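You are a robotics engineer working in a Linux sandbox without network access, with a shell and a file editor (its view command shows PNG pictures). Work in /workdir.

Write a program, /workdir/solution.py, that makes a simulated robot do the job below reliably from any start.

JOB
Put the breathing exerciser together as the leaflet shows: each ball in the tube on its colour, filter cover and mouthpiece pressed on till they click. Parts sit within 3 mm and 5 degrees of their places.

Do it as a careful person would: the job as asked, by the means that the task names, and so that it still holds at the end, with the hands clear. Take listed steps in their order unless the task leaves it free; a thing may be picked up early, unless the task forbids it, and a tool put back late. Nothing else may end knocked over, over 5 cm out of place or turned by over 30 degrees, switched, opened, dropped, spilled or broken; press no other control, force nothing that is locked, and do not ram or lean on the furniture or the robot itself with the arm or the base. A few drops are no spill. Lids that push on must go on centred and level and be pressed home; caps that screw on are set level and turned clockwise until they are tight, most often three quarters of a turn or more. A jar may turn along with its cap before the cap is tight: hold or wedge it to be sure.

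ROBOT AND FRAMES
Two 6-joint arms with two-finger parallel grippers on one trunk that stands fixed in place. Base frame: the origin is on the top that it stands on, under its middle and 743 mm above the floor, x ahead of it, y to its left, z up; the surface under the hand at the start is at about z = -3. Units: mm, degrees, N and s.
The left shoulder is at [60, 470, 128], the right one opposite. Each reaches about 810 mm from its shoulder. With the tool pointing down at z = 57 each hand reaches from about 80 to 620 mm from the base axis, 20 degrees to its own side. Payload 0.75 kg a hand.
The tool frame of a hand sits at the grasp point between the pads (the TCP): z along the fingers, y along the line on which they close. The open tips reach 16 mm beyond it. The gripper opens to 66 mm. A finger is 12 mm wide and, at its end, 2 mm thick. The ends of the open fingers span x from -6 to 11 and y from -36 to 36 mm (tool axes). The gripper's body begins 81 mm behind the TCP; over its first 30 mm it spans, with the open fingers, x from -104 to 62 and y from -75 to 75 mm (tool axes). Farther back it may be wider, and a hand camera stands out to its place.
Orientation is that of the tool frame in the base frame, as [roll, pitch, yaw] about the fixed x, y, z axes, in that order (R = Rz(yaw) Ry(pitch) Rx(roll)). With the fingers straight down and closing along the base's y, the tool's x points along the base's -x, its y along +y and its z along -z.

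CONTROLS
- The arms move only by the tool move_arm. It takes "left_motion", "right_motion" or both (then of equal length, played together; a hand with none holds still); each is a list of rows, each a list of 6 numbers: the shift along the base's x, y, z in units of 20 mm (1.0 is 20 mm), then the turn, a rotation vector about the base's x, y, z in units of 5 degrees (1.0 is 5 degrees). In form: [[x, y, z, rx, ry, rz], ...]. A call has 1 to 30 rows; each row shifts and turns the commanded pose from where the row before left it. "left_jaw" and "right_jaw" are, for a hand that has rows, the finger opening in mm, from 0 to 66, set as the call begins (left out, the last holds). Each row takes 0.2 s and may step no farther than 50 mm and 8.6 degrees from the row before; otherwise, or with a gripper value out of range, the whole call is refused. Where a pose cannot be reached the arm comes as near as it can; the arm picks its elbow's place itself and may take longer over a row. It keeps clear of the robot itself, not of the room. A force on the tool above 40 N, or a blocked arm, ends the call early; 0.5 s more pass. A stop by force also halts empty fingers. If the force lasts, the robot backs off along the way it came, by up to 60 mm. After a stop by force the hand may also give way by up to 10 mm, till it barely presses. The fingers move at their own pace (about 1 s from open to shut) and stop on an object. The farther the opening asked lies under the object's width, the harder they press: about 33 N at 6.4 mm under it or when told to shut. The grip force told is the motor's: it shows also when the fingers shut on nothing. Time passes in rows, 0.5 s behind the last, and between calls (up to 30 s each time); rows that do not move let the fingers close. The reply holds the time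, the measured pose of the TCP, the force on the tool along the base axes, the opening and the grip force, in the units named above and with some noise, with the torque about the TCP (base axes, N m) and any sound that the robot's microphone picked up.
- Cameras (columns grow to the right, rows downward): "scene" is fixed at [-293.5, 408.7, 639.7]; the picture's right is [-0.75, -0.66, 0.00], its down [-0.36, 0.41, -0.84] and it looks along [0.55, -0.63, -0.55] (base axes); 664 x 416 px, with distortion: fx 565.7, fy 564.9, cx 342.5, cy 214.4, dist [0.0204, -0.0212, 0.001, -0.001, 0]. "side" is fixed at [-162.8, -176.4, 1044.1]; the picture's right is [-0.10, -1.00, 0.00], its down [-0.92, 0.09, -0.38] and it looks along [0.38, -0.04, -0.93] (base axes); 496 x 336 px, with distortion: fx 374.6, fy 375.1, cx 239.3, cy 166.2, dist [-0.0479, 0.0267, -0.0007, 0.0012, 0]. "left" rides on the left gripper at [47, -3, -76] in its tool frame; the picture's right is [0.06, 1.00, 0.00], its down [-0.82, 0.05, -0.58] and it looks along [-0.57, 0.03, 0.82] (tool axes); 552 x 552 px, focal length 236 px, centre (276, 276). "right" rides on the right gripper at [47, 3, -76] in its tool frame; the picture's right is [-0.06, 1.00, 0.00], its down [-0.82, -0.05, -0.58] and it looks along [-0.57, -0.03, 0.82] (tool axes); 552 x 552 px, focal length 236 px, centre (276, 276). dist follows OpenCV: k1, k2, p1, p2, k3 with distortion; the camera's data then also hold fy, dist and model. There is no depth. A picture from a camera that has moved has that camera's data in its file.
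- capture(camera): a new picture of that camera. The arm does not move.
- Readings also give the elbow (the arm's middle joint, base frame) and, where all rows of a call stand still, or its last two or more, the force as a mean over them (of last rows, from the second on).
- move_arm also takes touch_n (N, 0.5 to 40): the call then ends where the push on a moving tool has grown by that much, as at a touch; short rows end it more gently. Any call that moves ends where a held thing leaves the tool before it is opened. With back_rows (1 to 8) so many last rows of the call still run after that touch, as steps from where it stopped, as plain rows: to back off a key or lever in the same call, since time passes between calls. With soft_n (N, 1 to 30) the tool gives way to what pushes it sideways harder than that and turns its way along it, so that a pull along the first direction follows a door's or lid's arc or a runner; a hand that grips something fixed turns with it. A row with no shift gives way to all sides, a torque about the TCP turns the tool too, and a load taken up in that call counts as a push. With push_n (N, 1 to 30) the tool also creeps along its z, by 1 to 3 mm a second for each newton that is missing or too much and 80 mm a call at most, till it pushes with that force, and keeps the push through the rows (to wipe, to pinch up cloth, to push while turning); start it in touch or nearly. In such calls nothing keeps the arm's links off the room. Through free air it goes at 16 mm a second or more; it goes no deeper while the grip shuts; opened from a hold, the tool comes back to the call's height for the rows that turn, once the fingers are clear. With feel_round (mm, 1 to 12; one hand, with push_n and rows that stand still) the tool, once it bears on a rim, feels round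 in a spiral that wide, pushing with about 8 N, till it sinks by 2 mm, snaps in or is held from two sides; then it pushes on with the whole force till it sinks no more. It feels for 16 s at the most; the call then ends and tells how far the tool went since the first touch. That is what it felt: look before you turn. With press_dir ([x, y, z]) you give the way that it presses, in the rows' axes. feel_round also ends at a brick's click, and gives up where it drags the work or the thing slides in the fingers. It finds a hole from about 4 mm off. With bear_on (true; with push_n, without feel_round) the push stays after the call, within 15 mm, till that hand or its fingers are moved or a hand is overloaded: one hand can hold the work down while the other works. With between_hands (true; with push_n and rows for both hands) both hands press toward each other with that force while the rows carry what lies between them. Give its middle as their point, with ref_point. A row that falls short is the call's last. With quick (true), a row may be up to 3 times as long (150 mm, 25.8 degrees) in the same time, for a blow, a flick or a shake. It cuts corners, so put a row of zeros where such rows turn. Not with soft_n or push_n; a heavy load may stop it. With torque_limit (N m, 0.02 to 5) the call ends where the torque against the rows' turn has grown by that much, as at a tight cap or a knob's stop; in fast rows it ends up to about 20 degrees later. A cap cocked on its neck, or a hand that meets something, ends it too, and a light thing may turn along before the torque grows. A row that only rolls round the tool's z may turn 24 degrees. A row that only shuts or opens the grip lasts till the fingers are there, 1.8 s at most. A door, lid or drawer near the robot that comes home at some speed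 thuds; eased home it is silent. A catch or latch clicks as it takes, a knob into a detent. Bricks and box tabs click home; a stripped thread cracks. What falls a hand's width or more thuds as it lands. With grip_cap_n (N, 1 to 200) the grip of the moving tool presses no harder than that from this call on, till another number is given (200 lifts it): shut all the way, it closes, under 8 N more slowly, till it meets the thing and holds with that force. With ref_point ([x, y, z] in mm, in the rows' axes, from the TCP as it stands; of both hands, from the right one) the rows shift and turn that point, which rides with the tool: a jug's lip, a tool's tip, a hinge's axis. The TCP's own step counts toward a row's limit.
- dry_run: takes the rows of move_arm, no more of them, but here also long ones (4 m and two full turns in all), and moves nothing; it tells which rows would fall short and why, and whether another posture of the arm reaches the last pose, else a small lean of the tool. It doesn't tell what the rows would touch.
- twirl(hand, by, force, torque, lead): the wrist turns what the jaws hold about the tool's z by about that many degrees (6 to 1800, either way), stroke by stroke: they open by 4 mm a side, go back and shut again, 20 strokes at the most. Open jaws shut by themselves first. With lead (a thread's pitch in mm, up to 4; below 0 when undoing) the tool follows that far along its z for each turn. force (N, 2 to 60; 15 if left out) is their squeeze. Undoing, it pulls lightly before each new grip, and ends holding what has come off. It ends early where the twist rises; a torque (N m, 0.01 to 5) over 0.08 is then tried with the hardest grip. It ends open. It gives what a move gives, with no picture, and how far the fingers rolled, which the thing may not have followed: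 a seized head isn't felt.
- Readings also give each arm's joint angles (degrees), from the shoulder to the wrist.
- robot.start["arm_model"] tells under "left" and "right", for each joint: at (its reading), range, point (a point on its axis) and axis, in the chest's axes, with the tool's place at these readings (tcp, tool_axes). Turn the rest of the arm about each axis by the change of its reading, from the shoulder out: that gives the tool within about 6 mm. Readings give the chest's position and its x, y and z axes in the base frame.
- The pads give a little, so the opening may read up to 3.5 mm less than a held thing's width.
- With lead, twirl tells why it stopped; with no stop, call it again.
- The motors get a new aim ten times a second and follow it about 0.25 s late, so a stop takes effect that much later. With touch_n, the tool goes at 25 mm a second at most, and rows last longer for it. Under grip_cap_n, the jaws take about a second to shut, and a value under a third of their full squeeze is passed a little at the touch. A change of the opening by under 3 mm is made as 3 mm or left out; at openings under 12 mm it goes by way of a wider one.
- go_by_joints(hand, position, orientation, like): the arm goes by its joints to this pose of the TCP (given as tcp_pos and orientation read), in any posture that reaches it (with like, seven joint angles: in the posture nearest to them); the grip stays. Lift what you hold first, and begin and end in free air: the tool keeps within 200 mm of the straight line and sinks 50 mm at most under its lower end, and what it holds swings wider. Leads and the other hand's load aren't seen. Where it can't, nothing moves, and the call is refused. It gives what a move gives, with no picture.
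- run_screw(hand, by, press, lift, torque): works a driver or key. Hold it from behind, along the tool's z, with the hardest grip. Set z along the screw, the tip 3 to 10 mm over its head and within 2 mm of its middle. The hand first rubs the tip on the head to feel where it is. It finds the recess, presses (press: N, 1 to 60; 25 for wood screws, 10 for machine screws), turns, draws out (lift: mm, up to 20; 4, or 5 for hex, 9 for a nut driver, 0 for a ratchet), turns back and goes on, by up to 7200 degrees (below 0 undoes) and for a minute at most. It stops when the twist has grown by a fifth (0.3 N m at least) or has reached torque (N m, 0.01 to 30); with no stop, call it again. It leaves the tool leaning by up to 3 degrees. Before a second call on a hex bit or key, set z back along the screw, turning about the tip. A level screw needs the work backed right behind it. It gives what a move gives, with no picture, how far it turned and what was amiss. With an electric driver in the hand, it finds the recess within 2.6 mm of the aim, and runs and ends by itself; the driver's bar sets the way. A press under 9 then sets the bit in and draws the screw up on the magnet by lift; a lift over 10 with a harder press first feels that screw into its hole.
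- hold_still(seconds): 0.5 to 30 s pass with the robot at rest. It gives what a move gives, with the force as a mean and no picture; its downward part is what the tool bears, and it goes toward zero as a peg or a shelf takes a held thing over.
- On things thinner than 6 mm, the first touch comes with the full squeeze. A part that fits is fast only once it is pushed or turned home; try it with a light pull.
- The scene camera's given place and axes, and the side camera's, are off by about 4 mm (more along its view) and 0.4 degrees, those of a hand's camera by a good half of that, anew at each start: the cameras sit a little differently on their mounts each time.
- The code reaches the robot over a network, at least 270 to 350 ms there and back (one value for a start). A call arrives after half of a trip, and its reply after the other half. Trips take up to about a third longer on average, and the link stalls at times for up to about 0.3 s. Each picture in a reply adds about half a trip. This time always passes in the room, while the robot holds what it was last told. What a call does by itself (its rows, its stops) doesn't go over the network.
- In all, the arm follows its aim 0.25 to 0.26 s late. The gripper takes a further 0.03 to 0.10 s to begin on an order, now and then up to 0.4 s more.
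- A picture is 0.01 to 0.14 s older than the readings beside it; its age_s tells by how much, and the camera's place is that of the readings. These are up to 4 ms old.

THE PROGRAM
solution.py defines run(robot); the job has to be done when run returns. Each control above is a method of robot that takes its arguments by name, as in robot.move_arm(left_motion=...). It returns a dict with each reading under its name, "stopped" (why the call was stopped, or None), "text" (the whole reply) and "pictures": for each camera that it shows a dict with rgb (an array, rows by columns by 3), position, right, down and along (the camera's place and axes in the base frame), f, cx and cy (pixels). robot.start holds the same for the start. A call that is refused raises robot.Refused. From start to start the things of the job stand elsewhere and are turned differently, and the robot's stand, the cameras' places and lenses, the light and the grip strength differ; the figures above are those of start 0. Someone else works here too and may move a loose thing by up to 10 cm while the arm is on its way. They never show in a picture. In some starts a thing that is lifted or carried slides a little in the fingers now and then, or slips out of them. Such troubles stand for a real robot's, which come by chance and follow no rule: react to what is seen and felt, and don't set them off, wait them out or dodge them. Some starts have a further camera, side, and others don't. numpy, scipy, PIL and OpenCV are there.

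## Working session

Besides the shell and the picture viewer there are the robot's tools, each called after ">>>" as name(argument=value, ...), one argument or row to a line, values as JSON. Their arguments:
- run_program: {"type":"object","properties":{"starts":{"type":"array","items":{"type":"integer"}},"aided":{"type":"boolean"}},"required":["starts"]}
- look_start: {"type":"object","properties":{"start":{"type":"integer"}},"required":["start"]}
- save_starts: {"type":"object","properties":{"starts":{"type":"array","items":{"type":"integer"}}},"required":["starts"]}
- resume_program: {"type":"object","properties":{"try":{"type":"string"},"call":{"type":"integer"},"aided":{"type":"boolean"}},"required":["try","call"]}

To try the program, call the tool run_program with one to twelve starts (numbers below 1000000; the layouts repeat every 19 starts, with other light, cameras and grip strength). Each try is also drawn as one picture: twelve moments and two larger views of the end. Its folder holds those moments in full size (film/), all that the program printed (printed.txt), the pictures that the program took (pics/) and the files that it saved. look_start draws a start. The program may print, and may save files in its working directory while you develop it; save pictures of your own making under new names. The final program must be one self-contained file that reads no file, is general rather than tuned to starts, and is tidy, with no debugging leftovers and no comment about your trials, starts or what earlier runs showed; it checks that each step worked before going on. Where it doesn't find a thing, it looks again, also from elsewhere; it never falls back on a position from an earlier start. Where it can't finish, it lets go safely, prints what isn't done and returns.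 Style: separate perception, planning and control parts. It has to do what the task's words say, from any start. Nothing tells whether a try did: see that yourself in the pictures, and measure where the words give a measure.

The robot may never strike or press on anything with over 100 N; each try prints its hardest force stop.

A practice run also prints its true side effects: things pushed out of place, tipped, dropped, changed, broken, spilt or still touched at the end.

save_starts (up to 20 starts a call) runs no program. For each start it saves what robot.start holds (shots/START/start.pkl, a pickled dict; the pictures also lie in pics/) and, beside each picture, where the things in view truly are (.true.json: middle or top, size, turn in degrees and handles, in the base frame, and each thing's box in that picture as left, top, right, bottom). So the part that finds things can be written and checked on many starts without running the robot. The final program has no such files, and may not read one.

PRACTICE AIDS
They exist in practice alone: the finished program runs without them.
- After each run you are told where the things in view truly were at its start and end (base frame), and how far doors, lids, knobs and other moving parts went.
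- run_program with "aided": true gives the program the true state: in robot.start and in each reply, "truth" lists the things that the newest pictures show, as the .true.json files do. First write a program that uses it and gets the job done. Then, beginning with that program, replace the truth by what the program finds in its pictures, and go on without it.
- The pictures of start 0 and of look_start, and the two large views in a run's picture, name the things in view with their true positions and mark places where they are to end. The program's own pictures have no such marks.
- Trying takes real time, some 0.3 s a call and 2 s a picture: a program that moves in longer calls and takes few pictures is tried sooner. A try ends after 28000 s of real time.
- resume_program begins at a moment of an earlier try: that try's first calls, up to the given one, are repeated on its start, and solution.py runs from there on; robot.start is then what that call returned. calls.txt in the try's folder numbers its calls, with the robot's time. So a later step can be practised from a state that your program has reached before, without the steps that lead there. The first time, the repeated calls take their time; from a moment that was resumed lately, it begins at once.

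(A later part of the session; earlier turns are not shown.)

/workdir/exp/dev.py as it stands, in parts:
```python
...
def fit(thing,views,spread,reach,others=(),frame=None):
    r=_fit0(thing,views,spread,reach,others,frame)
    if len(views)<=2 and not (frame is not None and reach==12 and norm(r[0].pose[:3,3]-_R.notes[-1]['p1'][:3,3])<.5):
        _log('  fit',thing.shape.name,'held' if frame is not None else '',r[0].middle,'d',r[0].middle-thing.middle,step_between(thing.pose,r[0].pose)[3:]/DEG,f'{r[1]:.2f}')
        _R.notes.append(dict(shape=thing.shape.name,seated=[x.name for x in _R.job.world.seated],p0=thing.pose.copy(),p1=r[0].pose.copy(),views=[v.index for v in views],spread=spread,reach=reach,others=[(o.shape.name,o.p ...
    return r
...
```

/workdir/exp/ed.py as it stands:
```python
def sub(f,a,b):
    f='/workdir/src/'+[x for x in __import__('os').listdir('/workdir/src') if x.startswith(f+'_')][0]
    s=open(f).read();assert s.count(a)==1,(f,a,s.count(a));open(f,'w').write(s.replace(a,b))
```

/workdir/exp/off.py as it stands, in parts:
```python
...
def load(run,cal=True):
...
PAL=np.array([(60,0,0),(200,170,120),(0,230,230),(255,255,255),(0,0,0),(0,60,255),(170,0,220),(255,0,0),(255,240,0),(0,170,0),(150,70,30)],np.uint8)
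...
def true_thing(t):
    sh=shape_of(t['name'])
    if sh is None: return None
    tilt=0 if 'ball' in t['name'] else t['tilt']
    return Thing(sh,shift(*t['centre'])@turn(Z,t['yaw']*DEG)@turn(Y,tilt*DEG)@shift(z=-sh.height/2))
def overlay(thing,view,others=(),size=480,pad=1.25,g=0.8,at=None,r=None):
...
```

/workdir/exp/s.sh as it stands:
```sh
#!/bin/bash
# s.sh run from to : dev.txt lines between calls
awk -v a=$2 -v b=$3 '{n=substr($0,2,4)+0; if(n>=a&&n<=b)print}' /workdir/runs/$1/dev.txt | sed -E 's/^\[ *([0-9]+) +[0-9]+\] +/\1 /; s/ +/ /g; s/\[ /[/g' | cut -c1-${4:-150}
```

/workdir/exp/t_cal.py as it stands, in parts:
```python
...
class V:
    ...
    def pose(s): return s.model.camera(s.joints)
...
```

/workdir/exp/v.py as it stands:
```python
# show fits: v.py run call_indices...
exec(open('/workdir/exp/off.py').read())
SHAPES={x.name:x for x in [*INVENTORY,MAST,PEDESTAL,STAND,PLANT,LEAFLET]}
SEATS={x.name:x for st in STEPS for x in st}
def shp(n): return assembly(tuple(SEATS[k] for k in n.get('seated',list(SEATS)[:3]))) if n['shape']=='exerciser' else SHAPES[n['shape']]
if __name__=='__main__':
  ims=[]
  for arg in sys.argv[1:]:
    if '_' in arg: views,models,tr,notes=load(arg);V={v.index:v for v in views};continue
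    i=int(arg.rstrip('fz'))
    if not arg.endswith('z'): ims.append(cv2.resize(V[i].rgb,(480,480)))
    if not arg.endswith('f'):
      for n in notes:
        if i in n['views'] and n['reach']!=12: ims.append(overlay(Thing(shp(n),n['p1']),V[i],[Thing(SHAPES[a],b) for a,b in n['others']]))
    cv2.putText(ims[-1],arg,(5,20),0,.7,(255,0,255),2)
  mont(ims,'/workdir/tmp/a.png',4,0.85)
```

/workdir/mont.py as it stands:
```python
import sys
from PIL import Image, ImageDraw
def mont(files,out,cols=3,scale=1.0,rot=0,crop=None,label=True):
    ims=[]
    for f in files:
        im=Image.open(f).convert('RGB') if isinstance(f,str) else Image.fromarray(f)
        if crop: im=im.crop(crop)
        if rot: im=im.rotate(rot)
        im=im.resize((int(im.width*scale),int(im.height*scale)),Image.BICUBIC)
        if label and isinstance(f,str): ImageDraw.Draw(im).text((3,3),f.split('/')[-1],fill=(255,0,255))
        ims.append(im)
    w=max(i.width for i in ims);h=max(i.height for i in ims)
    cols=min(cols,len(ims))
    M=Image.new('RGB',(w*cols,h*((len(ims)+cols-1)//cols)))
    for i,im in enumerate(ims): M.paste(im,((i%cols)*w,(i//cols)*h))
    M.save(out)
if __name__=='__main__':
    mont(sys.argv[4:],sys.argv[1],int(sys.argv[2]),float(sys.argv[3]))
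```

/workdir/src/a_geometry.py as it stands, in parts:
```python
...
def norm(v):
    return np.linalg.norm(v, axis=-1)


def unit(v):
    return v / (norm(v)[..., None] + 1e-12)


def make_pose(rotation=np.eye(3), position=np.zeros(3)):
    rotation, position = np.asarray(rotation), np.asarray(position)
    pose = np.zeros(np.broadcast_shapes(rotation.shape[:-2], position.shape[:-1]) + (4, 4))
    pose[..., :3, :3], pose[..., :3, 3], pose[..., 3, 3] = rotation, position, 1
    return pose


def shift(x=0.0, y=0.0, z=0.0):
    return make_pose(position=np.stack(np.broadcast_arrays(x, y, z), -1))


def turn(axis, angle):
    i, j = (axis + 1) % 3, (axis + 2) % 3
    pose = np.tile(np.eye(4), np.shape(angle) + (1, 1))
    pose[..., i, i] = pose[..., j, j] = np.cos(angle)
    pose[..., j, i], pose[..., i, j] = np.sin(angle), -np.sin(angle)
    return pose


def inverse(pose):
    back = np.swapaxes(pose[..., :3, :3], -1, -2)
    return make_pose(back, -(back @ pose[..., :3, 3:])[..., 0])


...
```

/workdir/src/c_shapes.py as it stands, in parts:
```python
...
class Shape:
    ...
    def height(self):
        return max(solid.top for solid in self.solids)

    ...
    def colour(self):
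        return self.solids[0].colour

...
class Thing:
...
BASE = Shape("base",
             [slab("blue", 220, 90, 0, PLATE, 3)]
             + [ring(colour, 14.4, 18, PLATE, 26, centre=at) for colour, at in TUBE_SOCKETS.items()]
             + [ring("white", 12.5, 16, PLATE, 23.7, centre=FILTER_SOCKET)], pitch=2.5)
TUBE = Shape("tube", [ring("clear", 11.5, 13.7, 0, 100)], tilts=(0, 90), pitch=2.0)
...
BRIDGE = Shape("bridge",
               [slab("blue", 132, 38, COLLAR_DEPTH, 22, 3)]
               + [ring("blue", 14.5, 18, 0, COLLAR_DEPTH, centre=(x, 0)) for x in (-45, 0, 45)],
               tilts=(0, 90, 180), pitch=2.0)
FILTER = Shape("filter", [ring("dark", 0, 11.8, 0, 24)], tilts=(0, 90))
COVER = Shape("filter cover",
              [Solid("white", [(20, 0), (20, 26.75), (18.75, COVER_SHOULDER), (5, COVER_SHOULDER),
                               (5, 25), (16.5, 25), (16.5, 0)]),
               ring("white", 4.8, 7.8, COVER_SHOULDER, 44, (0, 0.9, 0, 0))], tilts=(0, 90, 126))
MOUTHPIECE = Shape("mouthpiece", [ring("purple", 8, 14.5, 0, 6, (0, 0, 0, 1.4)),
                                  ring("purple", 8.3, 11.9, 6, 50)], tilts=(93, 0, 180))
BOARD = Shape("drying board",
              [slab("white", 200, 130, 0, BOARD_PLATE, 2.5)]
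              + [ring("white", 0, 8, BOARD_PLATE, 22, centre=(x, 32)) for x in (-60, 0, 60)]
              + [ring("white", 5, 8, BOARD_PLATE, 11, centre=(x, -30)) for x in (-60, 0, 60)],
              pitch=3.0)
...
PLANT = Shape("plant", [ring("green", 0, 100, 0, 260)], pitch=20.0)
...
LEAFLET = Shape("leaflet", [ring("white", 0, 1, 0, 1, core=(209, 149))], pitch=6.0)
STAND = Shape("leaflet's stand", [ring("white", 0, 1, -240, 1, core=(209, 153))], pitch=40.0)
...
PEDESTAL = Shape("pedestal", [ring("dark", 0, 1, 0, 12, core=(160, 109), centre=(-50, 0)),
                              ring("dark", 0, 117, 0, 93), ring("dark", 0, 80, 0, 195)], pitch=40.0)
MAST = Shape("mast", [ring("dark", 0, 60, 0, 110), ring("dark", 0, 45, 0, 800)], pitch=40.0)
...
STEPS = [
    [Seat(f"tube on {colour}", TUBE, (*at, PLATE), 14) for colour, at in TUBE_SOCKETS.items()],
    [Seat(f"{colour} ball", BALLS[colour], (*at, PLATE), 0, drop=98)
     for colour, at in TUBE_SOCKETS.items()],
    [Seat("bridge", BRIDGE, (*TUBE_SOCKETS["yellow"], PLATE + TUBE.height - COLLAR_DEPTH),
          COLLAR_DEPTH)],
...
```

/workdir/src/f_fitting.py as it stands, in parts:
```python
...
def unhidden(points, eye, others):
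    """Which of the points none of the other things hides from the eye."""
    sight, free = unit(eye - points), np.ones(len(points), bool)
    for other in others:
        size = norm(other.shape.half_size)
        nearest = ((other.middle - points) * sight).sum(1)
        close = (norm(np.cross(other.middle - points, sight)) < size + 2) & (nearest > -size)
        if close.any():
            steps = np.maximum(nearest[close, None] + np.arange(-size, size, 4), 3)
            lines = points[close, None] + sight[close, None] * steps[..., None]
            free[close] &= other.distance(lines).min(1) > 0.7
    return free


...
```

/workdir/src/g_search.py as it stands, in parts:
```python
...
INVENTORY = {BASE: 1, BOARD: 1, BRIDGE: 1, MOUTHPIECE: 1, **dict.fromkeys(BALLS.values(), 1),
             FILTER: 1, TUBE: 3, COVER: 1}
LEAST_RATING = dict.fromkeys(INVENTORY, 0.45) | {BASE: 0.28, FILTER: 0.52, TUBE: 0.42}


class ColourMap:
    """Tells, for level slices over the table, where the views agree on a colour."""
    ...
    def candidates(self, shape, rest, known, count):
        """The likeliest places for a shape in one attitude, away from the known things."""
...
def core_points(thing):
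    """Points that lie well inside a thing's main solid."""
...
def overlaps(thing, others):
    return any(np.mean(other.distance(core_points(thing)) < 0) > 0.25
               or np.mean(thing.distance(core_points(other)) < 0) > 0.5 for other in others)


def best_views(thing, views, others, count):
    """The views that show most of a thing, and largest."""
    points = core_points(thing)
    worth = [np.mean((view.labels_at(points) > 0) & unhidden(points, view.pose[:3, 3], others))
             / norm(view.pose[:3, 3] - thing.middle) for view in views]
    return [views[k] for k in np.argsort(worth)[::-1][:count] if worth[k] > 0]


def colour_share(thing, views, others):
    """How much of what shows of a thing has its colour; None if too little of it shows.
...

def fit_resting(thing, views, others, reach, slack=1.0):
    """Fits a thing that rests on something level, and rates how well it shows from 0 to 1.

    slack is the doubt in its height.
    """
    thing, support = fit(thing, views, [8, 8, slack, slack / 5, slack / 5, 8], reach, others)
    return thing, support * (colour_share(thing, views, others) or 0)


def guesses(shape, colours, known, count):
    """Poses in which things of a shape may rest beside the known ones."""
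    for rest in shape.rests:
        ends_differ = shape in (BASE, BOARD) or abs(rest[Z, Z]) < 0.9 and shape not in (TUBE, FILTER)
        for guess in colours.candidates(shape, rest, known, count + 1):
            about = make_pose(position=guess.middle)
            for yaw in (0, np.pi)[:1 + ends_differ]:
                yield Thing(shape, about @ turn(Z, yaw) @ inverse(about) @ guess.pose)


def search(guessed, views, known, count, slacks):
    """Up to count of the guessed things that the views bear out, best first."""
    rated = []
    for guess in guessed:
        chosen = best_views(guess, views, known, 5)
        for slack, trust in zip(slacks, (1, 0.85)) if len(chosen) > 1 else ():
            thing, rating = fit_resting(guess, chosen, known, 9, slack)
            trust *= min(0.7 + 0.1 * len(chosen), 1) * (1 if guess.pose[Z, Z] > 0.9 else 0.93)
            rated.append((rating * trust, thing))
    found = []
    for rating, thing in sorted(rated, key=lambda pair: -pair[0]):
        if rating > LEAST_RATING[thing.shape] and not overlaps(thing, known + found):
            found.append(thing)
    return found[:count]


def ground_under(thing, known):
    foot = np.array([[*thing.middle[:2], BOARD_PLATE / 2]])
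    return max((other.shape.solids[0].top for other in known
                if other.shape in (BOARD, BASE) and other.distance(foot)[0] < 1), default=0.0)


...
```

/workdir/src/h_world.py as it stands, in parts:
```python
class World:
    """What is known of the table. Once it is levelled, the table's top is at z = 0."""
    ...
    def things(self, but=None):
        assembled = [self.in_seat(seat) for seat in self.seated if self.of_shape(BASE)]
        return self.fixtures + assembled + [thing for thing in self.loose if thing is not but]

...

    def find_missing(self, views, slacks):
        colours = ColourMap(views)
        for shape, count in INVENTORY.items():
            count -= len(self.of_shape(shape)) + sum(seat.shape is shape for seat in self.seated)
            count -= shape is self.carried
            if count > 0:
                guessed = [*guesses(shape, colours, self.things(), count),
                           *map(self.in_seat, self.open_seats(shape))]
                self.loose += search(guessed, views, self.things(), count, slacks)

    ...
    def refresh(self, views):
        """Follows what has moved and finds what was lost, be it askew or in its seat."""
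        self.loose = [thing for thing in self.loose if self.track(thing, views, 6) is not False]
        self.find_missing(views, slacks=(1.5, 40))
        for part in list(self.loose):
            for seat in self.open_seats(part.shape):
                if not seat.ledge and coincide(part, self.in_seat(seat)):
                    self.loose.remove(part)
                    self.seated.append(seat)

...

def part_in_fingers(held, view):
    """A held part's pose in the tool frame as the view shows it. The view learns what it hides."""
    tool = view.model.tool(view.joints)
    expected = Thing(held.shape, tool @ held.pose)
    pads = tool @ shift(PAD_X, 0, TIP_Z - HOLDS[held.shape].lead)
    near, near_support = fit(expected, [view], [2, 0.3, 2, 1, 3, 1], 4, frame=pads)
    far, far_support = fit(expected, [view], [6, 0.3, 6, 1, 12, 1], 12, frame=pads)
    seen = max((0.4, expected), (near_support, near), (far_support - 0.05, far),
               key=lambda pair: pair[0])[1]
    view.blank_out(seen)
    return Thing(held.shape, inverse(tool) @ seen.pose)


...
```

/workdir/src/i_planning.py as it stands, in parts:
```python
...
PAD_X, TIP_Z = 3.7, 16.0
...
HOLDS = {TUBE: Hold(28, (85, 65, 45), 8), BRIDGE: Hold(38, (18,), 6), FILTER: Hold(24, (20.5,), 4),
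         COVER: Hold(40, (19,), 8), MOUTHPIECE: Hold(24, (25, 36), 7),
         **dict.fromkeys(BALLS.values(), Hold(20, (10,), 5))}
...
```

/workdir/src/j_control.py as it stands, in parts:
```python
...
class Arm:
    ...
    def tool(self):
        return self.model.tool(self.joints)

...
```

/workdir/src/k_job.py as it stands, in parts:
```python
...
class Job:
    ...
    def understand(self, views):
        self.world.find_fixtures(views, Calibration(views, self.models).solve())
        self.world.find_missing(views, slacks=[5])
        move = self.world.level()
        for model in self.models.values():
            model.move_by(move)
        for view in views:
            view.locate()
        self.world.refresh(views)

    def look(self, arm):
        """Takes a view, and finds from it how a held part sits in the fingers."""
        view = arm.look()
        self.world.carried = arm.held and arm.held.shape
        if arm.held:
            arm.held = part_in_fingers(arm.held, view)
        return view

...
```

```bash
cd /workdir; cat > exp/sb.sh <<'E'
#!/bin/bash
# sb.sh run before after maxcount : context of setbacks
grep -m${4:-9} -B${2:-4} -A${3:-0} SETBACK /workdir/runs/$1/dev.txt | sed -E 's/^\[ *([0-9]+) +[0-9]+\] +/\1 /; s/ +/ /g; s/\[ /[/g' | cut -c1-${5:-130}
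E
chmod +x exp/sb.sh; exp/sb.sh 014_start12 4; grep refresh runs/014_start12/dev.txt | sed -n 2,3p | sed -E 's/ +/ /g' | cut -c1-250; exp/sb.sh 014_start13 3; exp/sb.sh 014_start14 5 2;  exp/sb.sh 014_start15 3
```

```text
318 home_in 4 [0.2 0.4 -0.3 -0. -0.1 -0.1]
319 gap 31 38.8 27.1
321 fit filter cover held [291.2 -356.4 49.2] d [-0.2 -0.2 0.6] [-0. -0.1 0.1] 0.86
322 TEXT ['stopped in row 11 (right hand): the held thing left the tool; the commanded pose is now the measured one']
322 SETBACK the filter cover slipped out
[334 495] refresh 4.3s base[218.9 -45.9 12.8]t0 drying board[353.8 250.6 12.1]t1 mouthpiece[ 436.8 -385.1 13.4]t93
[380 584] refresh 5.7s base[218.9 -45.9 13.3]t0 drying board[352.6 248.3 10.8]t0 mouthpiece[ 436.8 -385.3 13.3]t93
124 travel left [411.4 124.6 59.2] err [0.7 2.6 1.7 0. 0.1 -0.3] 0.0s
125 gap 43 42.8 0.1
126 fit tube [386.4 42.9 12.9] d [-2.9 0.1 0. ] [-0. 0. 0.6] 0.77
126 SETBACK the tube isn't where it was
--
138 PICK tube left cost 4.1 [389.5 42.1 12.1] -> [284.4 -130.2 60.5] tilt 50 40 held [-50.9 0. 73.1]
139 travel left [411.5 123.8 58.8] err [2. 3.2 -1.2 0.2 0.1 -0.3] 0.0s
140 gap 43 42.8 0.1
141 SETBACK the tube isn't where it was
--
154 travel left [411.5 123.7 58.5] err [0.9 0.4 -2.5 0.4 0.1 -0.2] 0.0s
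155 gap 43 42.8 0.0
156 fit tube [386.5 41.5 11.7] d [-3.2 -0.5 0. ] [-0. 0. 0.5] 0.77
156 SETBACK the tube isn't where it was
--
169 travel left [411.5 123.8 58.9] err [1.1 1.9 0.4 -0. 0.4 -0.2] 0.0s
170 gap 43 42.8 0.2
171 fit tube [386.1 41.4 11.9] d [-3.6 -0.7 0. ] [-0. 0. 0.6] 0.78
171 SETBACK the tube isn't where it was
--
184 travel left [411. 123.7 59.1] err [1.8 2.1 -0.8 0.2 0.2 -0.2] 0.0s
185 gap 43 42.8 0.1
186 fit tube [386.2 42.1 11.9] d [-3. -0. 0.] [-0. 0. 0.5] 0.75
186 SETBACK the tube isn't where it was
--
437 travel right [267. -13.1 75. ] err [0.4 0.3 0.1 -0.2 0.2 0. ] 0.5s
438 fit filter held [258.1 -10. 59.5] d [0.6 -0.1 -2.6] [0.8 3.3 -0. ] 0.86
438 fit exerciser [266.1 -102.2 61.9] d [0.6 1.8 0.4] [0. -0. -0.3] 0.70
438 SETBACK there is no free way
321 fit filter held [140. -157.7 64.6] d [-0.4 -0.3 -0.2] [-4.7 2.5 -0.1] 0.60
321 fit filter held [141.4 -156.2 58.3] d [0.9 1.1 -6.5] [-12.9 9.3 0.2] 0.80
322 travel right [108.6 50.4 77.4] err [-1.1 -1.4 -0.1 -0. 0.1 -0. ] 0.5s
323 fit filter held [100.7 40.1 60.8] d [0.1 0.2 -0.5] [-1.3 0.8 -0. ] 0.81
323 fit exerciser [183. -57.7 61.9] d [-0.4 -0.1 1.4] [-0.4 0.1 0.4] 0.67
323 SETBACK there is no free way
324 travel right [411.9 -74. 59.3] err [0.8 -1.2 -0.3 -0. 0. 0. ] 0.2s
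325 fit filter held [410.9 -80.5 39.4] d [0.1 0.3 -0.4] [-1.3 0.3 0.1] 0.84
330 travel right [273.4 -170.8 73.1] err [-0.2 0.1 -2.3 0.2 0.3 -0.1] 0.2s
331 gap 39 38.6 0.0
332 fit mouthpiece [260.6 -203.5 13. ] d [-10.8 1.9 -0.4] [0. -0. -3.6] 0.19
332 SETBACK the mouthpiece isn't where it was
```

```bash
cd /workdir && exp/s.sh 014_start13 186 215 110 | grep -E "PICK|fit tube" | head -5; exp/s.sh 014_start13 425 437 110 | grep -E "PICK|held|trav"; exp/s.sh 014_start14 310 321 110 | grep -E "PICK|held|trav";  exp/s.sh 014_start15 333 345 110 | grep PICK; python exp/v.py 014_start13 126 438f 014_start14 321f 323f 014_start12 326f 328f 330f
```

```text
186 fit tube [386.2 42.1 11.9] d [-3. -0. 0.] [-0. 0. 0.5] 0.75
198 PICK tube left cost 4.0 [389.3 42.3 12.1] -> [283.7 -131.5 59.7] tilt 50 40 held [-50.9 0. 73.1]
201 fit tube [386.3 42. 12.1] d [-3.1 -0.3 0. ] [-0. 0. 0.5] 0.74
203 fit tube [387.7 41.7 12.1] d [1.4 -0.4 0. ] [-0. 0. -1.] 0.73
210 fit tube held [388.9 41.9 40. ] d [0.9 1.8 0.9] [0.1 0.1 0.5] 0.65
433 fit filter held [194.1 -72.8 21.6] d [1. -0.2 -1.1] [-0.1 -1.7 0. ] 0.65
433 fit filter held [189. -71.6 30.8] d [-4.1 1. 8.1] [-5.4 -20. -0. ] 0.89
435 travel right [226.1 -183.3 77.2] err [-1.3 0.8 -0.3 -0.1 0.1 0.2] 0.1s
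436 fit filter held [214.6 -180. 64.2] d [0. 0.2 -3.2] [2. 8.5 -0.2] 0.88
436 fit filter held [214.9 -180. 62.3] d [0.4 0.3 -5.2] [2.3 10.7 -0.2] 0.88
437 travel right [267. -13.1 75. ] err [0.4 0.3 0.1 -0.2 0.2 0. ] 0.5s
318 fit filter held [107.1 -77.2 23.4] d [-0.5 -0.7 0.6] [-0.9 0.3 -0.1] 0.60
318 fit filter held [103.3 -82.1 30.3] d [-4.3 -5.6 7.5] [22. -16.6 -0. ] 0.78
320 travel right [149.3 -147.2 74.5] err [-0.5 0.3 -0.1 0.3 -0.1 0.3] 0.0s
321 fit filter held [140. -157.7 64.6] d [-0.4 -0.3 -0.2] [-4.7 2.5 -0.1] 0.60
321 fit filter held [141.4 -156.2 58.3] d [0.9 1.1 -6.5] [-12.9 9.3 0.2] 0.80
344 PICK mouthpiece right cost 3.9 [252.1 -262.9 12.8] -> [158.5 -100.6 64.9] tilt 23 70 held [27.2 0. 17.6]
```

View /workdir/tmp/a.png

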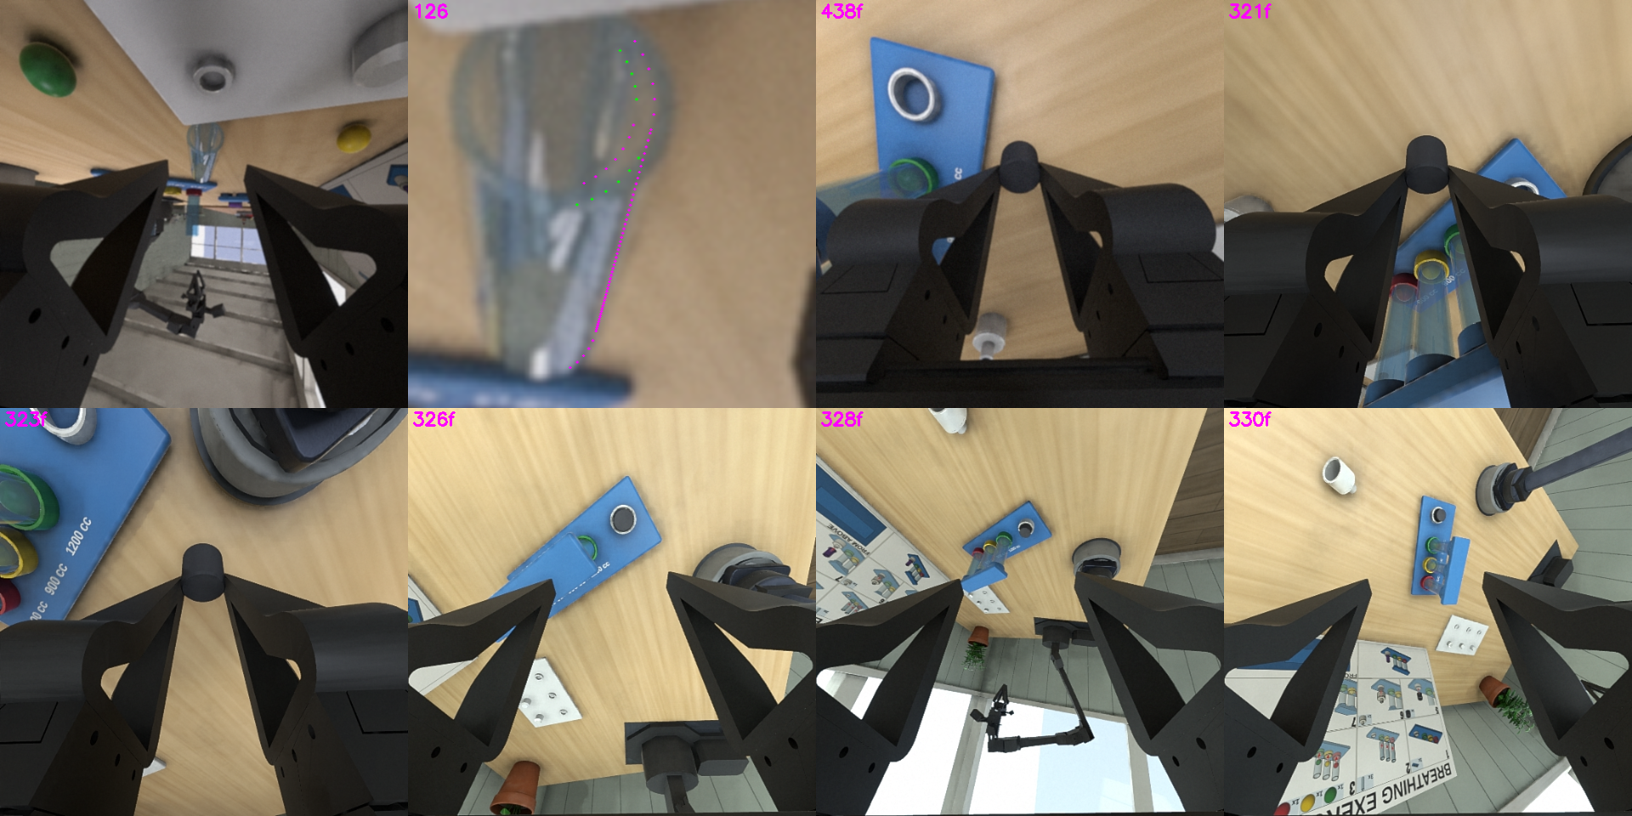

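```bash
cd /workdir && exp/s.sh 014_start13 418 433 100 | sed -E 's/sink.press 0 //; s/ gap//' | tail -14;  exp/s.sh 014_start14 305 318 100 | sed -E 's/sink.press 0 //; s/ gap//' | tail -14
cat >> exp/off.py <<'E'
SHAPES={x.name:x for x in [*INVENTORY,MAST,PEDESTAL,STAND,PLANT,LEAFLET]}
E
cat > exp/t_cov.py <<'E'
exec(open('/workdir/exp/off.py').read())
views,models,tr,_=load('014_start12');views=[v for v in views if 325<v.index<335]
print([t for v in views for t in v.truth if t['name']=='filter cover'][0])
C=ColourMap(views);W=World();ims=[]
for g in guesses(COVER,C,W.fixtures,1):
    if norm(g.middle-[247,-261,17])<40:
        ch=best_views(g,views,W.fixtures,5)
        for sl in (1.5,40):
            t,r=fit_resting(g,ch,W.fixtures,9,sl);print(g.middle,g.pose[:3,2],len(ch),sl,t.middle,t.pose[:3,2],round(r,2),colour_share(t,ch,W.fixtures))
        ims.append(overlay(t,ch[0],r=40))
t=Thing(COVER,shift(245,-263,0))
for v in best_views(t,views,[],4):
    v.labels;v.rgb=PAL[v.labels];ims.append(overlay(t,v,r=50))
mont(ims,'tmp/a.png',5,0.5)
E
python exp/t_cov.py
```

```text
418 fit filter held [193.2 -73.7 48.2] d [-0.3 0.1 0.6] [0.5 0.8 0. ] 0.90
422 home_in 4 [-0.3 0.1 -0.3 -0.2 -0.1 -0. ]
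423 [193.7 -72.5 25.6] F [0.2 2.1 1.7] 22.6
424 [193.8 -72.2 25.1] F [0. 1. 2.5] 22.6
425 [194.2 -72.3 23.9] F [0.6 1. 2.3] 22.6
426 [194.2 -73.1 21.6] F [-0.6 -1.6 0.6] 22.6
427 [194. -73.4 20.3] F [0.2 0. 1.3] 22.6
428 [193.6 -73.2 17.6] F [0.6 -0.4 2.4] 22.6
429 [193.8 -73.1 15.6] F [0.7 1. 1.7] 22.6
430 [193.8 -73.4 13.3] F [0. -0.1 2.3] 22.6
431 [193.7 -72.8 11.4] F [-0.1 0.2 6.7] 22.6
432 [193.3 -72.6 11.1] F [-1.2 -2.4 14.8] 22.6
433 fit filter held [194.1 -72.8 21.6] d [1. -0.2 -1.1] [-0.1 -1.7 0. ] 0.65
433 fit filter held [189. -71.6 30.8] d [-4.1 1. 8.1] [-5.4 -20. -0. ] 0.89
305 fit filter held [106.4 -78.6 56.3] d [-0. -0.1 0. ] [-0. 0. 0.1] 0.94
305 fit exerciser [183.3 -57.7 60.5] d [0.5 -0.1 -0.8] [0.2 -0.3 -0.2] 0.88
307 fit filter held [108. -76. 46.6] d [-0. -0. 0.] [-0. 0. 0.1] 0.93
309 home_in 2 [-0.3 0.1 1. -0.2 0.1 0.2]
310 [107.1 -77.2 25.5] F [-0.1 0.5 1.7] 22.4
311 [106.7 -77.7 23.7] F [0.5 1.3 2.4] 22.4
312 [108.2 -78.1 21.1] F [0.1 -0.5 1.4] 22.4
313 [108.2 -77.2 19.3] F [1.1 1.4 1.9] 22.4
314 [107.6 -76.9 16.3] F [0.2 -0.5 2.3] 22.4
315 [107.8 -76.9 14.4] F [-0.1 0.2 2.5] 22.2
316 [107.6 -76.7 11.3] F [0.6 -0.1 2.3] 22.2
317 [107.7 -76.7 10.9] F [0. -3.3 8. ] 22.2
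318 fit filter held [107.1 -77.2 23.4] d [-0.5 -0.7 0.6] [-0.9 0.3 -0.1] 0.60
318 fit filter held [103.3 -82.1 30.3] d [-4.3 -5.6 7.5] [22. -16.6 -0. ] 0.78
{'name': 'filter cover', 'centre': [247.0, -261.0, 17.0], 'size': [40.0, 40.0, 44.0], 'yaw': -3.0, 'tilt': 124, 'foot_top_z': [-16.0, 51.0]}
[ 246. -267.   22.] [0. 0. 1.] 3 1.5 [ 244.59 -269.09   23.67] [-0.  0.  1.] 0.24 0.9107142857142857
[ 246. -267.   22.] [0. 0. 1.] 3 40 [ 244.27 -267.08   28.9 ] [-0.13  0.06  0.99] 0.24 0.9180327868852459
[ 243.   -270.     19.99] [ 0. -1.  0.] 3 1.5 [ 244.01 -269.11   19.51] [-0.03 -1.   -0.  ] 0.34 1.0
[ 243.   -270.     19.99] [ 0. -1.  0.] 3 40 [ 243.84 -267.41   18.38] [ 0.07 -1.    0.04] 0.33 0.984375
[ 243.   -270.     19.99] [0. 1. 0.] 3 1.5 [ 243.98 -262.78   19.3 ] [0.01 1.   0.  ] 0.31 0.9454545454545454
[ 243.   -270.     19.99] [0. 1. 0.] 3 40 [ 244.37 -263.19   19.86] [0.07 1.   0.05] 0.32 0.9473684210526315
[ 252.   -264.     18.96] [ 0.76  0.29 -0.59] 3 1.5 [ 251.17 -265.8    20.85] [ 0.78  0.21 -0.59] 0.3 0.8771929824561403
[ 252.   -264.     18.96] [ 0.76  0.29 -0.59] 3 40 [ 250.35 -266.04   22.29] [ 0.72  0.16 -0.67] 0.29 0.9
[ 252.   -264.     18.96] [-0.76 -0.29 -0.59] 3 1.5 [ 244.37 -266.27   21.32] [-0.73 -0.34 -0.59] 0.22 0.90625
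[ 252.   -264.     18.96] [-0.76 -0.29 -0.59] 3 40 [ 249.44 -267.16    7.33] [-0.79 -0.42 -0.45] 0.21 0.8615384615384616
```

View /workdir/tmp/a.png

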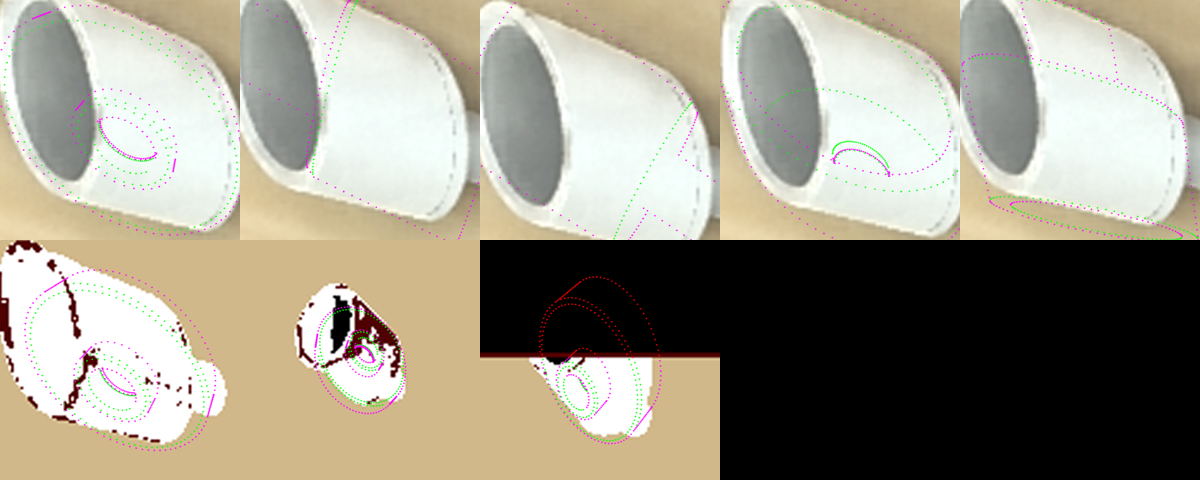

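```bash
cd /workdir && python - <<'E'
exec(open('exp/ed.py').read())
s=open('src/g_search.py').read()
a=s.index('def fit_resting(');b=s.index('def ground_under')
s=s[:a]+'''def fit_resting(thing, views, others, reach, slack=1.0):
    """Fits a thing that rests on something level, and rates how well it shows from 0 to 1.

    slack is the doubt in its height.
    """
    thing, support = fit(thing, views, [8, 8, slack, slack / 4, slack / 4, 15], reach, others)
    share = colour_share(thing, views, others)
    return thing, support * (0.6 if share is None else share)


def guesses(shape, colours, known, count):
    """Poses in which things of a shape may rest beside the known ones."""
    for rest in shape.rests:
        turns = TURNS_ALIKE[shape] if abs(rest[Z, Z]) < 0.9 or shape in (BASE, BOARD) else 1
        for guess in colours.candidates(shape, rest, known, count + 1):
            about = make_pose(position=guess.middle)
            for yaw in np.linspace(0, 2 * np.pi, turns, endpoint=False):
                yield Thing(shape, about @ turn(Z, yaw) @ inverse(about) @ guess.pose)


def search(guessed, views, known, count, slack, askew):
    """Up to count of the guessed things that the views bear out, best first.

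    With askew, they may also lean on something.
    """
    def rate(guess, slack, trust):
        chosen = best_views(guess, views, known, 5)
        if len(chosen) < 2:
            return 0, guess
        thing, rating = fit_resting(guess, chosen, known, 9, slack)
        trust *= min(0.7 + 0.1 * len(chosen), 1) * (1 if thing.pose[Z, Z] > 0.9 else 0.93)
        return rating * trust, thing

    rated = sorted((rate(guess, slack, 1) for guess in guessed), key=lambda pair: -pair[0])
    for _, thing in rated[:count + 2]:
        rated.append(rate(thing, slack, 0.97))
        if askew:
            rated.append(rate(rate(thing, 50, 1)[1], 50, 0.85))
    found = []
    for rating, thing in sorted(rated, key=lambda pair: -pair[0]):
        if rating > LEAST_RATING[thing.shape] and not overlaps(thing, known + found):
            found.append(thing)
    return found[:count]


'''+s[b:]
open('src/g_search.py','w').write(s)
sub('g','''TUBE: 0.42}
''','''TUBE: 0.42}
# At how many headings a shape that lies on the table makes much the same patch of colour.
TURNS_ALIKE = {BASE: 2, BOARD: 2, BRIDGE: 2, MOUTHPIECE: 2, TUBE: 1, FILTER: 5, COVER: 10}
''')
sub('h','def find_missing(self, views, slacks):','def find_missing(self, views, slack, askew):')
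sub('h','self.things(), count, slacks)','self.things(), count, slack, askew)')
sub('h','slacks=(1.5, 40)','slack=1.5, askew=True')
sub('k','slacks=[5]','slack=5, askew=False')
sub('h','def part_in_fingers(held, view):','def part_in_fingers(held, view, others):')
sub('h','4, frame=pads)','4, others, pads)')
sub('h','12, frame=pads)','12, others, pads)')
sub('k','part_in_fingers(arm.held, view)','part_in_fingers(arm.held, view, self.world.things())')
E
cat > exp/t_cov.py <<'E'
exec(open('/workdir/exp/off.py').read())
views,models,tr,_=load('014_start12');W=World()
for vs in ([v for v in views if 325<v.index<335],[v for v in views if 335<v.index<381]):
    t0=time.time();print([(t.middle,t.pose[:3,2],fit_resting(t,best_views(t,vs,[],5),[],4)[1]) for t in search(guesses(COVER,ColourMap(vs),W.fixtures,1),vs,W.fixtures,1,1.5,True)],time.time()-t0)
for run in ('014_start13','014_start14','012_start5','012_start7','014_start8'):
    views,models,tr,notes=load(run);V={v.index:v for v in views}
    for l in open(f'runs/{run}/dev.txt'):
        if 'PUSH' in l:
            i=int(l[1:4]);i=max(k for k in V if k<=i);n=[n for n in notes if n['views']==[i]][0];b=[n for n in notes if n['shape']=='exerciser' and n['views'][0]<i][-1]
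            W=World();W.loose=[Thing(BASE,b['p1'])];W.seated=[x for st in STEPS for x in st if x.name in n['seated']];v=V[i];T=v.model.tool(v.joints)
            e=Thing(SHAPES[n['shape']],n['p0']);pads=T@shift(PAD_X,0,TIP_Z-HOLDS[e.shape].lead)
            a=fit(e,[v],[2,.3,2,1,3,1],4,W.things(),pads);c=fit(e,[v],[6,.3,6,1,12,1],12,W.things(),pads)
            if e.shape is FILTER or max(norm(a[0].middle-e.middle),norm(c[0].middle-e.middle))>1.5: print(run,e.shape.name,a[0].middle-e.middle,round(a[1],2),c[0].middle-e.middle,round(c[1],2))
E
cat > exp/t_board.py <<'E'
exec(open('/workdir/exp/off.py').read())
for run in sys.argv[1:]:
    views,models,tr,_=load(run);views=views[:22];W=World();t=[true_thing(t) for t in tr if 'board' in t['name']][0];o=[]
    for g in guesses(BOARD,ColourMap(views),W.fixtures,0):
        f,r=fit_resting(g,best_views(g,views,W.fixtures,5),W.fixtures,9,5);o.append((round(f.pose[:3,0]@t.pose[:3,0]),round(float(r),2)))
    print(run,sorted(o))
E
(python exp/t_cov.py > tmp/p1.txt 2>&1 & python exp/t_board.py 014_start{8,9,10,11,12,13,14,15} > tmp/p2.txt 2>&1; wait); cat tmp/p1.txt tmp/p2.txt
```

```text
[(array([ 243.51, -262.26,   17.39]), array([-0.14,  0.81, -0.57]), np.float64(0.7072579546655952))] 5.992248296737671
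[] 7.351860046386719
014_start13 tube [-0.61  1.9   0.15] 0.76 [-0.65  2.01  0.18] 0.76
014_start13 filter [0. 0. 0.] 0.0 [0. 0. 0.] 0.0
014_start13 filter [-0.77  0.48  0.48] 0.92 [-1.41  0.51  1.69] 0.95
014_start13 filter [0. 0. 0.] 0.0 [0. 0. 0.] 0.0
014_start13 filter [0. 0. 0.] 0.0 [0. 0. 0.] 0.0
014_start13 filter [0. 0. 0.] 0.0 [0. 0. 0.] 0.0
014_start13 mouthpiece [-0.65 -0.36  3.24] 0.86 [-0.64 -0.36  3.24] 0.89
014_start14 tube [-0.17  1.56  0.23] 0.9 [-0.15  1.55  0.22] 0.88
014_start14 tube [-1.06  0.46  0.13] 0.93 [-1.58  0.38  0.28] 0.91
014_start14 filter [-0.65 -0.76  0.68] 0.92 [-1.18 -1.34  1.32] 0.92
014_start14 filter [-0.02  0.02 -0.06] 0.89 [ 1.44  1.82 -1.71] 0.96
012_start5 filter [ 0.19  0.2  -0.29] 0.77 [ 0.5   0.57 -0.69] 0.81
012_start7 filter [-0.03 -0.01 -0.36] 0.85 [-0.4  -0.05 -0.01] 0.88
014_start8 tube [-0.82  1.83  0.17] 0.84 [-0.84  1.85  0.18] 0.84
014_start8 tube [-0.91 -1.82  0.12] 0.74 [-0.94 -1.85  0.11] 0.75
014_start8 filter [-0.01  0.22  0.38] 0.89 [-0.03  0.29  0.47] 0.89
014_start8 [(-1, 0.58), (1, 0.65)]
014_start9 [(-1, 0.6), (1, 0.68)]
014_start10 [(-1, 0.61), (1, 0.69)]
014_start11 [(-1, 0.6), (1, 0.68)]
014_start12 [(-1, 0.57), (1, 0.65)]
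014_start13 [(-1, 0.58), (1, 0.62)]
014_start14 [(-1, 0.61), (1, 0.68)]
014_start15 [(-1, 0.59), (1, 0.65)]
```

```bash
cd /workdir && grep -E "PUSH" runs/014_start13/dev.txt | cut -c1-90; python - <<'E'
exec(open('/workdir/exp/off.py').read())
views,models,tr,notes=load('014_start13');V={v.index:v for v in views}
n=[n for n in notes if n['views']==[126]][0];t=Thing(TUBE,n['p1']);print(V[126].pose[:3,3])
for a,b in n['others']:
    o=Thing(SHAPES[a],b);h=1-unhidden(core_points(t),V[126].pose[:3,3],[o]).mean()
    if h>0: print(a,o.middle,o.pose[:3,0],h)
for n in notes:
    if n['sup']==0: print(n['shape'],n['views'],n['p0'][:3,3])
E
```

```text
[ 78   153]   PUSH tube on red True short 0.7 [3.5 2.3] 10
[119   206]   PUSH tube on green True short 1.1 [-0.6  0.7] 13
[232   391]   PUSH tube on yellow True short 0.8 [-0.1 -1.1] 13
[354   562]   PUSH bridge True short -0.4 [1.3 0.4] 9
[390   607]   PUSH filter False short 31.9 [1.  2.8] 11
[411   636]   PUSH filter False short 33.5 [-1.3  2. ] 10
[434   661]   PUSH filter False short 32.9 [0.2 1.3] 12
[496   750]   PUSH filter False short 32.4 [ 1.2 -0.1] 13
[515   776]   PUSH filter True short -7.3 [ 6.  -1.6] 8
[563   840]   PUSH filter cover True short 2.5 [-0.9 -1.4] 13
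[612   908]   PUSH mouthpiece False short 34.9 [-0.3  0.5] 8
[631   930]   PUSH mouthpiece False short 33.6 [-1.4 -0.5] 8
[654   953]   PUSH mouthpiece True short 2.3 [-1.3 -1.2] 14
[430.54 210.73  72.42]
plant [598.83 492.   136.98] [ 1.   -0.    0.01] 0.7777777777777778
filter [] [194.79 -71.46  10.92]
filter cover [] [194.52 -71.67  10.89]
```

```bash
cd /workdir && python - <<'E'
exec(open('exp/ed.py').read())
sub('f','''    sight, free = unit(eye - points), np.ones(len(points), bool)
''','''    sight, length, free = unit(eye - points), norm(eye - points), np.ones(len(points), bool)
''')
sub('f','''        close = (norm(np.cross(other.middle - points, sight)) < size + 2) & (nearest > -size)
''','''        close = ((norm(np.cross(other.middle - points, sight)) < size + 2)
                 & (nearest > -size) & (nearest < length + size))
''')
sub('f','np.maximum(nearest[close, None] + np.arange(-size, size, 4), 3)','np.clip(nearest[close, None] + np.arange(-size, size, 4), 3, length[close, None])')
E
exp/s.sh 014_start13 590 660 100 | sed -E 's/sink.press 0 //; s/ gap//' | grep -v travel; grep -h "PUSH.*False" runs/01[24]*/dev.txt | wc -l;  grep -h "PUSH.*True" runs/01[24]*/dev.txt | wc -l
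```

```text
591 fit mouthpiece held [394.8 -477.3 37.7] d [0.7 -0.1 0.6] [0.1 0.5 0.2] 0.91
594 fit mouthpiece held [143.4 -160.8 109.3] d [1. 0.6 0.7] [0.4 -0.3 0. ] 0.92
596 fit mouthpiece held [104.2 -94.5 109.7] d [0. 0. -0.] [0.2 -0.1 0. ] 0.93
596 fit exerciser [266.6 -106.5 62.8] d [1.1 -3.7 1.2] [-0.1 0.2 -0.5] 0.67
599 fit mouthpiece held [193.9 -72.9 91.6] d [-0.1 -0. -0.1] [0. 0.1 0. ] 0.87
604 home_in 5 [-0. -0.1 -0.8 -0.2 0.1 0.3]
605 [194.9 -75. 57.6] F [0.9 -3.9 4.4] 22.8
606 [195. -73.8 57.6] F [-0.4 -5. 6.7] 22.8
607 [195. -73.8 57.6] F [0.1 -0.6 4.3] 22.8
608 [195. -73.7 57.6] F [-1. -1.7 7.3] 22.8
609 [195. -73.7 57.6] F [-0.4 -0.9 7. ] 22.8
610 [195. -73.6 57.6] F [-1.7 -1.7 11.5] 22.8
611 fit mouthpiece held [194.9 -74. 82.7] d [-0.2 -0.2 0.1] [-0.6 0.5 0. ] 0.92
612 PUSH mouthpiece False short 34.9 [-0.3 0.5] 8
614 fit mouthpiece held [143.9 -163.8 111.8] d [-0.7 -0.4 -0.6] [0.4 -0.9 -0.1] 0.88
614 fit mouthpiece held [144.1 -163.8 112.2] d [-0.5 -0.4 -0.2] [-0.7 0.7 0. ] 0.86
616 fit mouthpiece held [102.6 -99.1 111.7] d [0.9 0.6 0.6] [0.7 -0.5 0.1] 0.85
616 fit mouthpiece held [102.4 -99.2 111.8] d [0.8 0.4 0.7] [-0.1 0.4 0. ] 0.92
616 fit exerciser [266.2 -106.6 62.7] d [-0.5 -0.1 -0.1] [-0. 0. 0.1] 0.69
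619 fit mouthpiece held [194. -72.6 91.3] d [0. -0. -0.2] [0.6 -1. -0. ] 0.90
623 home_in 4 [-0.4 -0.3 -0.7 -0.2 0.2 0. ]
624 [194.1 -74.9 57.7] F [0.2 0.6 3.5] 22.8
625 [194.2 -74.8 57.9] F [-1.4 -0.6 3.6] 22.8
626 [194.6 -74.4 57.9] F [-1.6 0.2 4.5] 22.8
627 [194.6 -74.5 57.9] F [-0.8 0. 6. ] 22.8
628 [194.5 -74.6 57.8] F [-0.5 -2.6 7.3] 22.8
629 [193.6 -74.7 56.7] F [-0.4 -2.3 10.5] 22.8
630 fit mouthpiece held [192.5 -75.3 81.6] d [-1.2 -0.6 -0. ] [-0.4 0.8 -0. ] 0.93
631 PUSH mouthpiece False short 33.6 [-1.4 -0.5] 8
633 fit mouthpiece held [128.7 -143.1 112.3] d [-0. -0.1 0.2] [-0.3 -0.1 -0. ] 0.92
635 fit mouthpiece held [106.3 -101.7 109.5] d [-0. -0. -0.] [0.3 0.1 -0. ] 0.95
635 fit exerciser [265.9 -106.4 62.8] d [-0.2 0.1 0.1] [0.1 0. 0.1] 0.67
638 fit mouthpiece held [194. -74. 90.9] d [-0. -0. -0.1] [-0.2 -0.3 -0. ] 0.94
640 home_in 2 [-0.3 0. 1. 0. -0.2 0.1]
641 [193.8 -75.8 59. ] F [1.3 -1.2 1.7] 22.8
642 [193.4 -75.3 57.4] F [-0.2 0.1 2.1] 22.8
643 [193.2 -75.4 56.3] F [0.2 -0.8 2.2] 22.8
644 [193.3 -75.3 56.1] F [0.3 -1.8 3.7] 22.8
645 [194.1 -74.9 54.7] F [-0.2 -2.7 3.5] 22.8
646 [194.2 -74.9 53.3] F [1.5 -2.1 2.5] 22.8
647 [194.2 -74.8 52. ] F [0.7 -2.5 5.7] 22.8
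648 [194.3 -74.7 50.9] F [0.3 -4.2 7.9] 22.8
649 sink/press 3 [194.5 -74.8 49. ] F [0.8 -1.3 8.3] 22.8
650 sink/press 3 [194.5 -74.7 46.6] F [0.3 -1. 9.3] 22.8
651 sink/press 3 [194.6 -74.8 45.6] F [1.7 0. 13.6] 22.8
652 sink/press 3 [194.1 -75.1 44. ] F [1.3 -0.2 14.1] 22.8
653 sink/press 3 [193.4 -75.3 40.9] F [1.2 -1.2 15.7] 22.9
654 fit mouthpiece held [195.4 -74.2 68.5] d [1. 0.6 2.6] [0.9 -1.3 0.1] 0.74
654 fit mouthpiece held [192.5 -76.2 68.5] d [-1.9 -1.4 2.5] [0.5 -1.6 0. ] 0.85
654 PUSH mouthpiece True short 2.3 [-1.3 -1.2] 14
655 sink/press 3.5 [188. -78.2 69.2] F [3.1 -0.3 18.1] 23.0
656 sink/press 3.5 [188. -78.5 65.3] F [2.3 0.4 17.5] 23.1
658 39 38.9 0.0
660 0 22.8 32.2
8
84
```

```bash
cd /workdir && exp/s.sh 014_start13 660 672 100 | sed -E 's/sink.press 0 //; s/ gap//' | grep -v travel; grep "PUSH.*False" runs/01[24]*/dev.txt | grep -v -E "filter F|start13" | cut -c1-90; python exp/v.py 014_start13 596f 599f 611f 630f
```

```text
660 0 22.8 32.2
661 sink/press 3.5 [183.5 -80.5 63.8] F [0.5 2.4 0.2] 22.8
662 sink/press 3.5 [183.8 -80.4 63.8] F [-0.4 2.1 4.3] 22.8
663 sink/press 3.5 [183.7 -80.5 63.8] F [2.7 2.9 7.8] 22.8
664 sink/press 3.5 [183.8 -80.3 63.9] F [0.7 2.3 13.6] 22.8
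665 sink/press 3.5 [184. -80.4 62.8] F [1.1 3.4 15.3] 22.8
666 TEXT ['heard: snap']
666 sink/press 3.5 [184.2 -80.6 61.3] F [5. 5.5 17.2] 22.8
668 39.0 38.8 0.1
670 fit exerciser [265.3 -106.4 62.5] d [-0.6 0.1 -0.3] [-0.1 -0.2 -0.2] 0.65
670 fit mouthpiece [194.3 -74.5 66.5] d [0.7 0.3 1. ] [1. -0.4 0. ] 0.86
670 HOME mouthpiece True
671 END cpu 84.218536989
runs/012_start3/dev.txt:[156   255]   PUSH tube on yellow False short 35.1 [ 2.5 -4.4] 12
```

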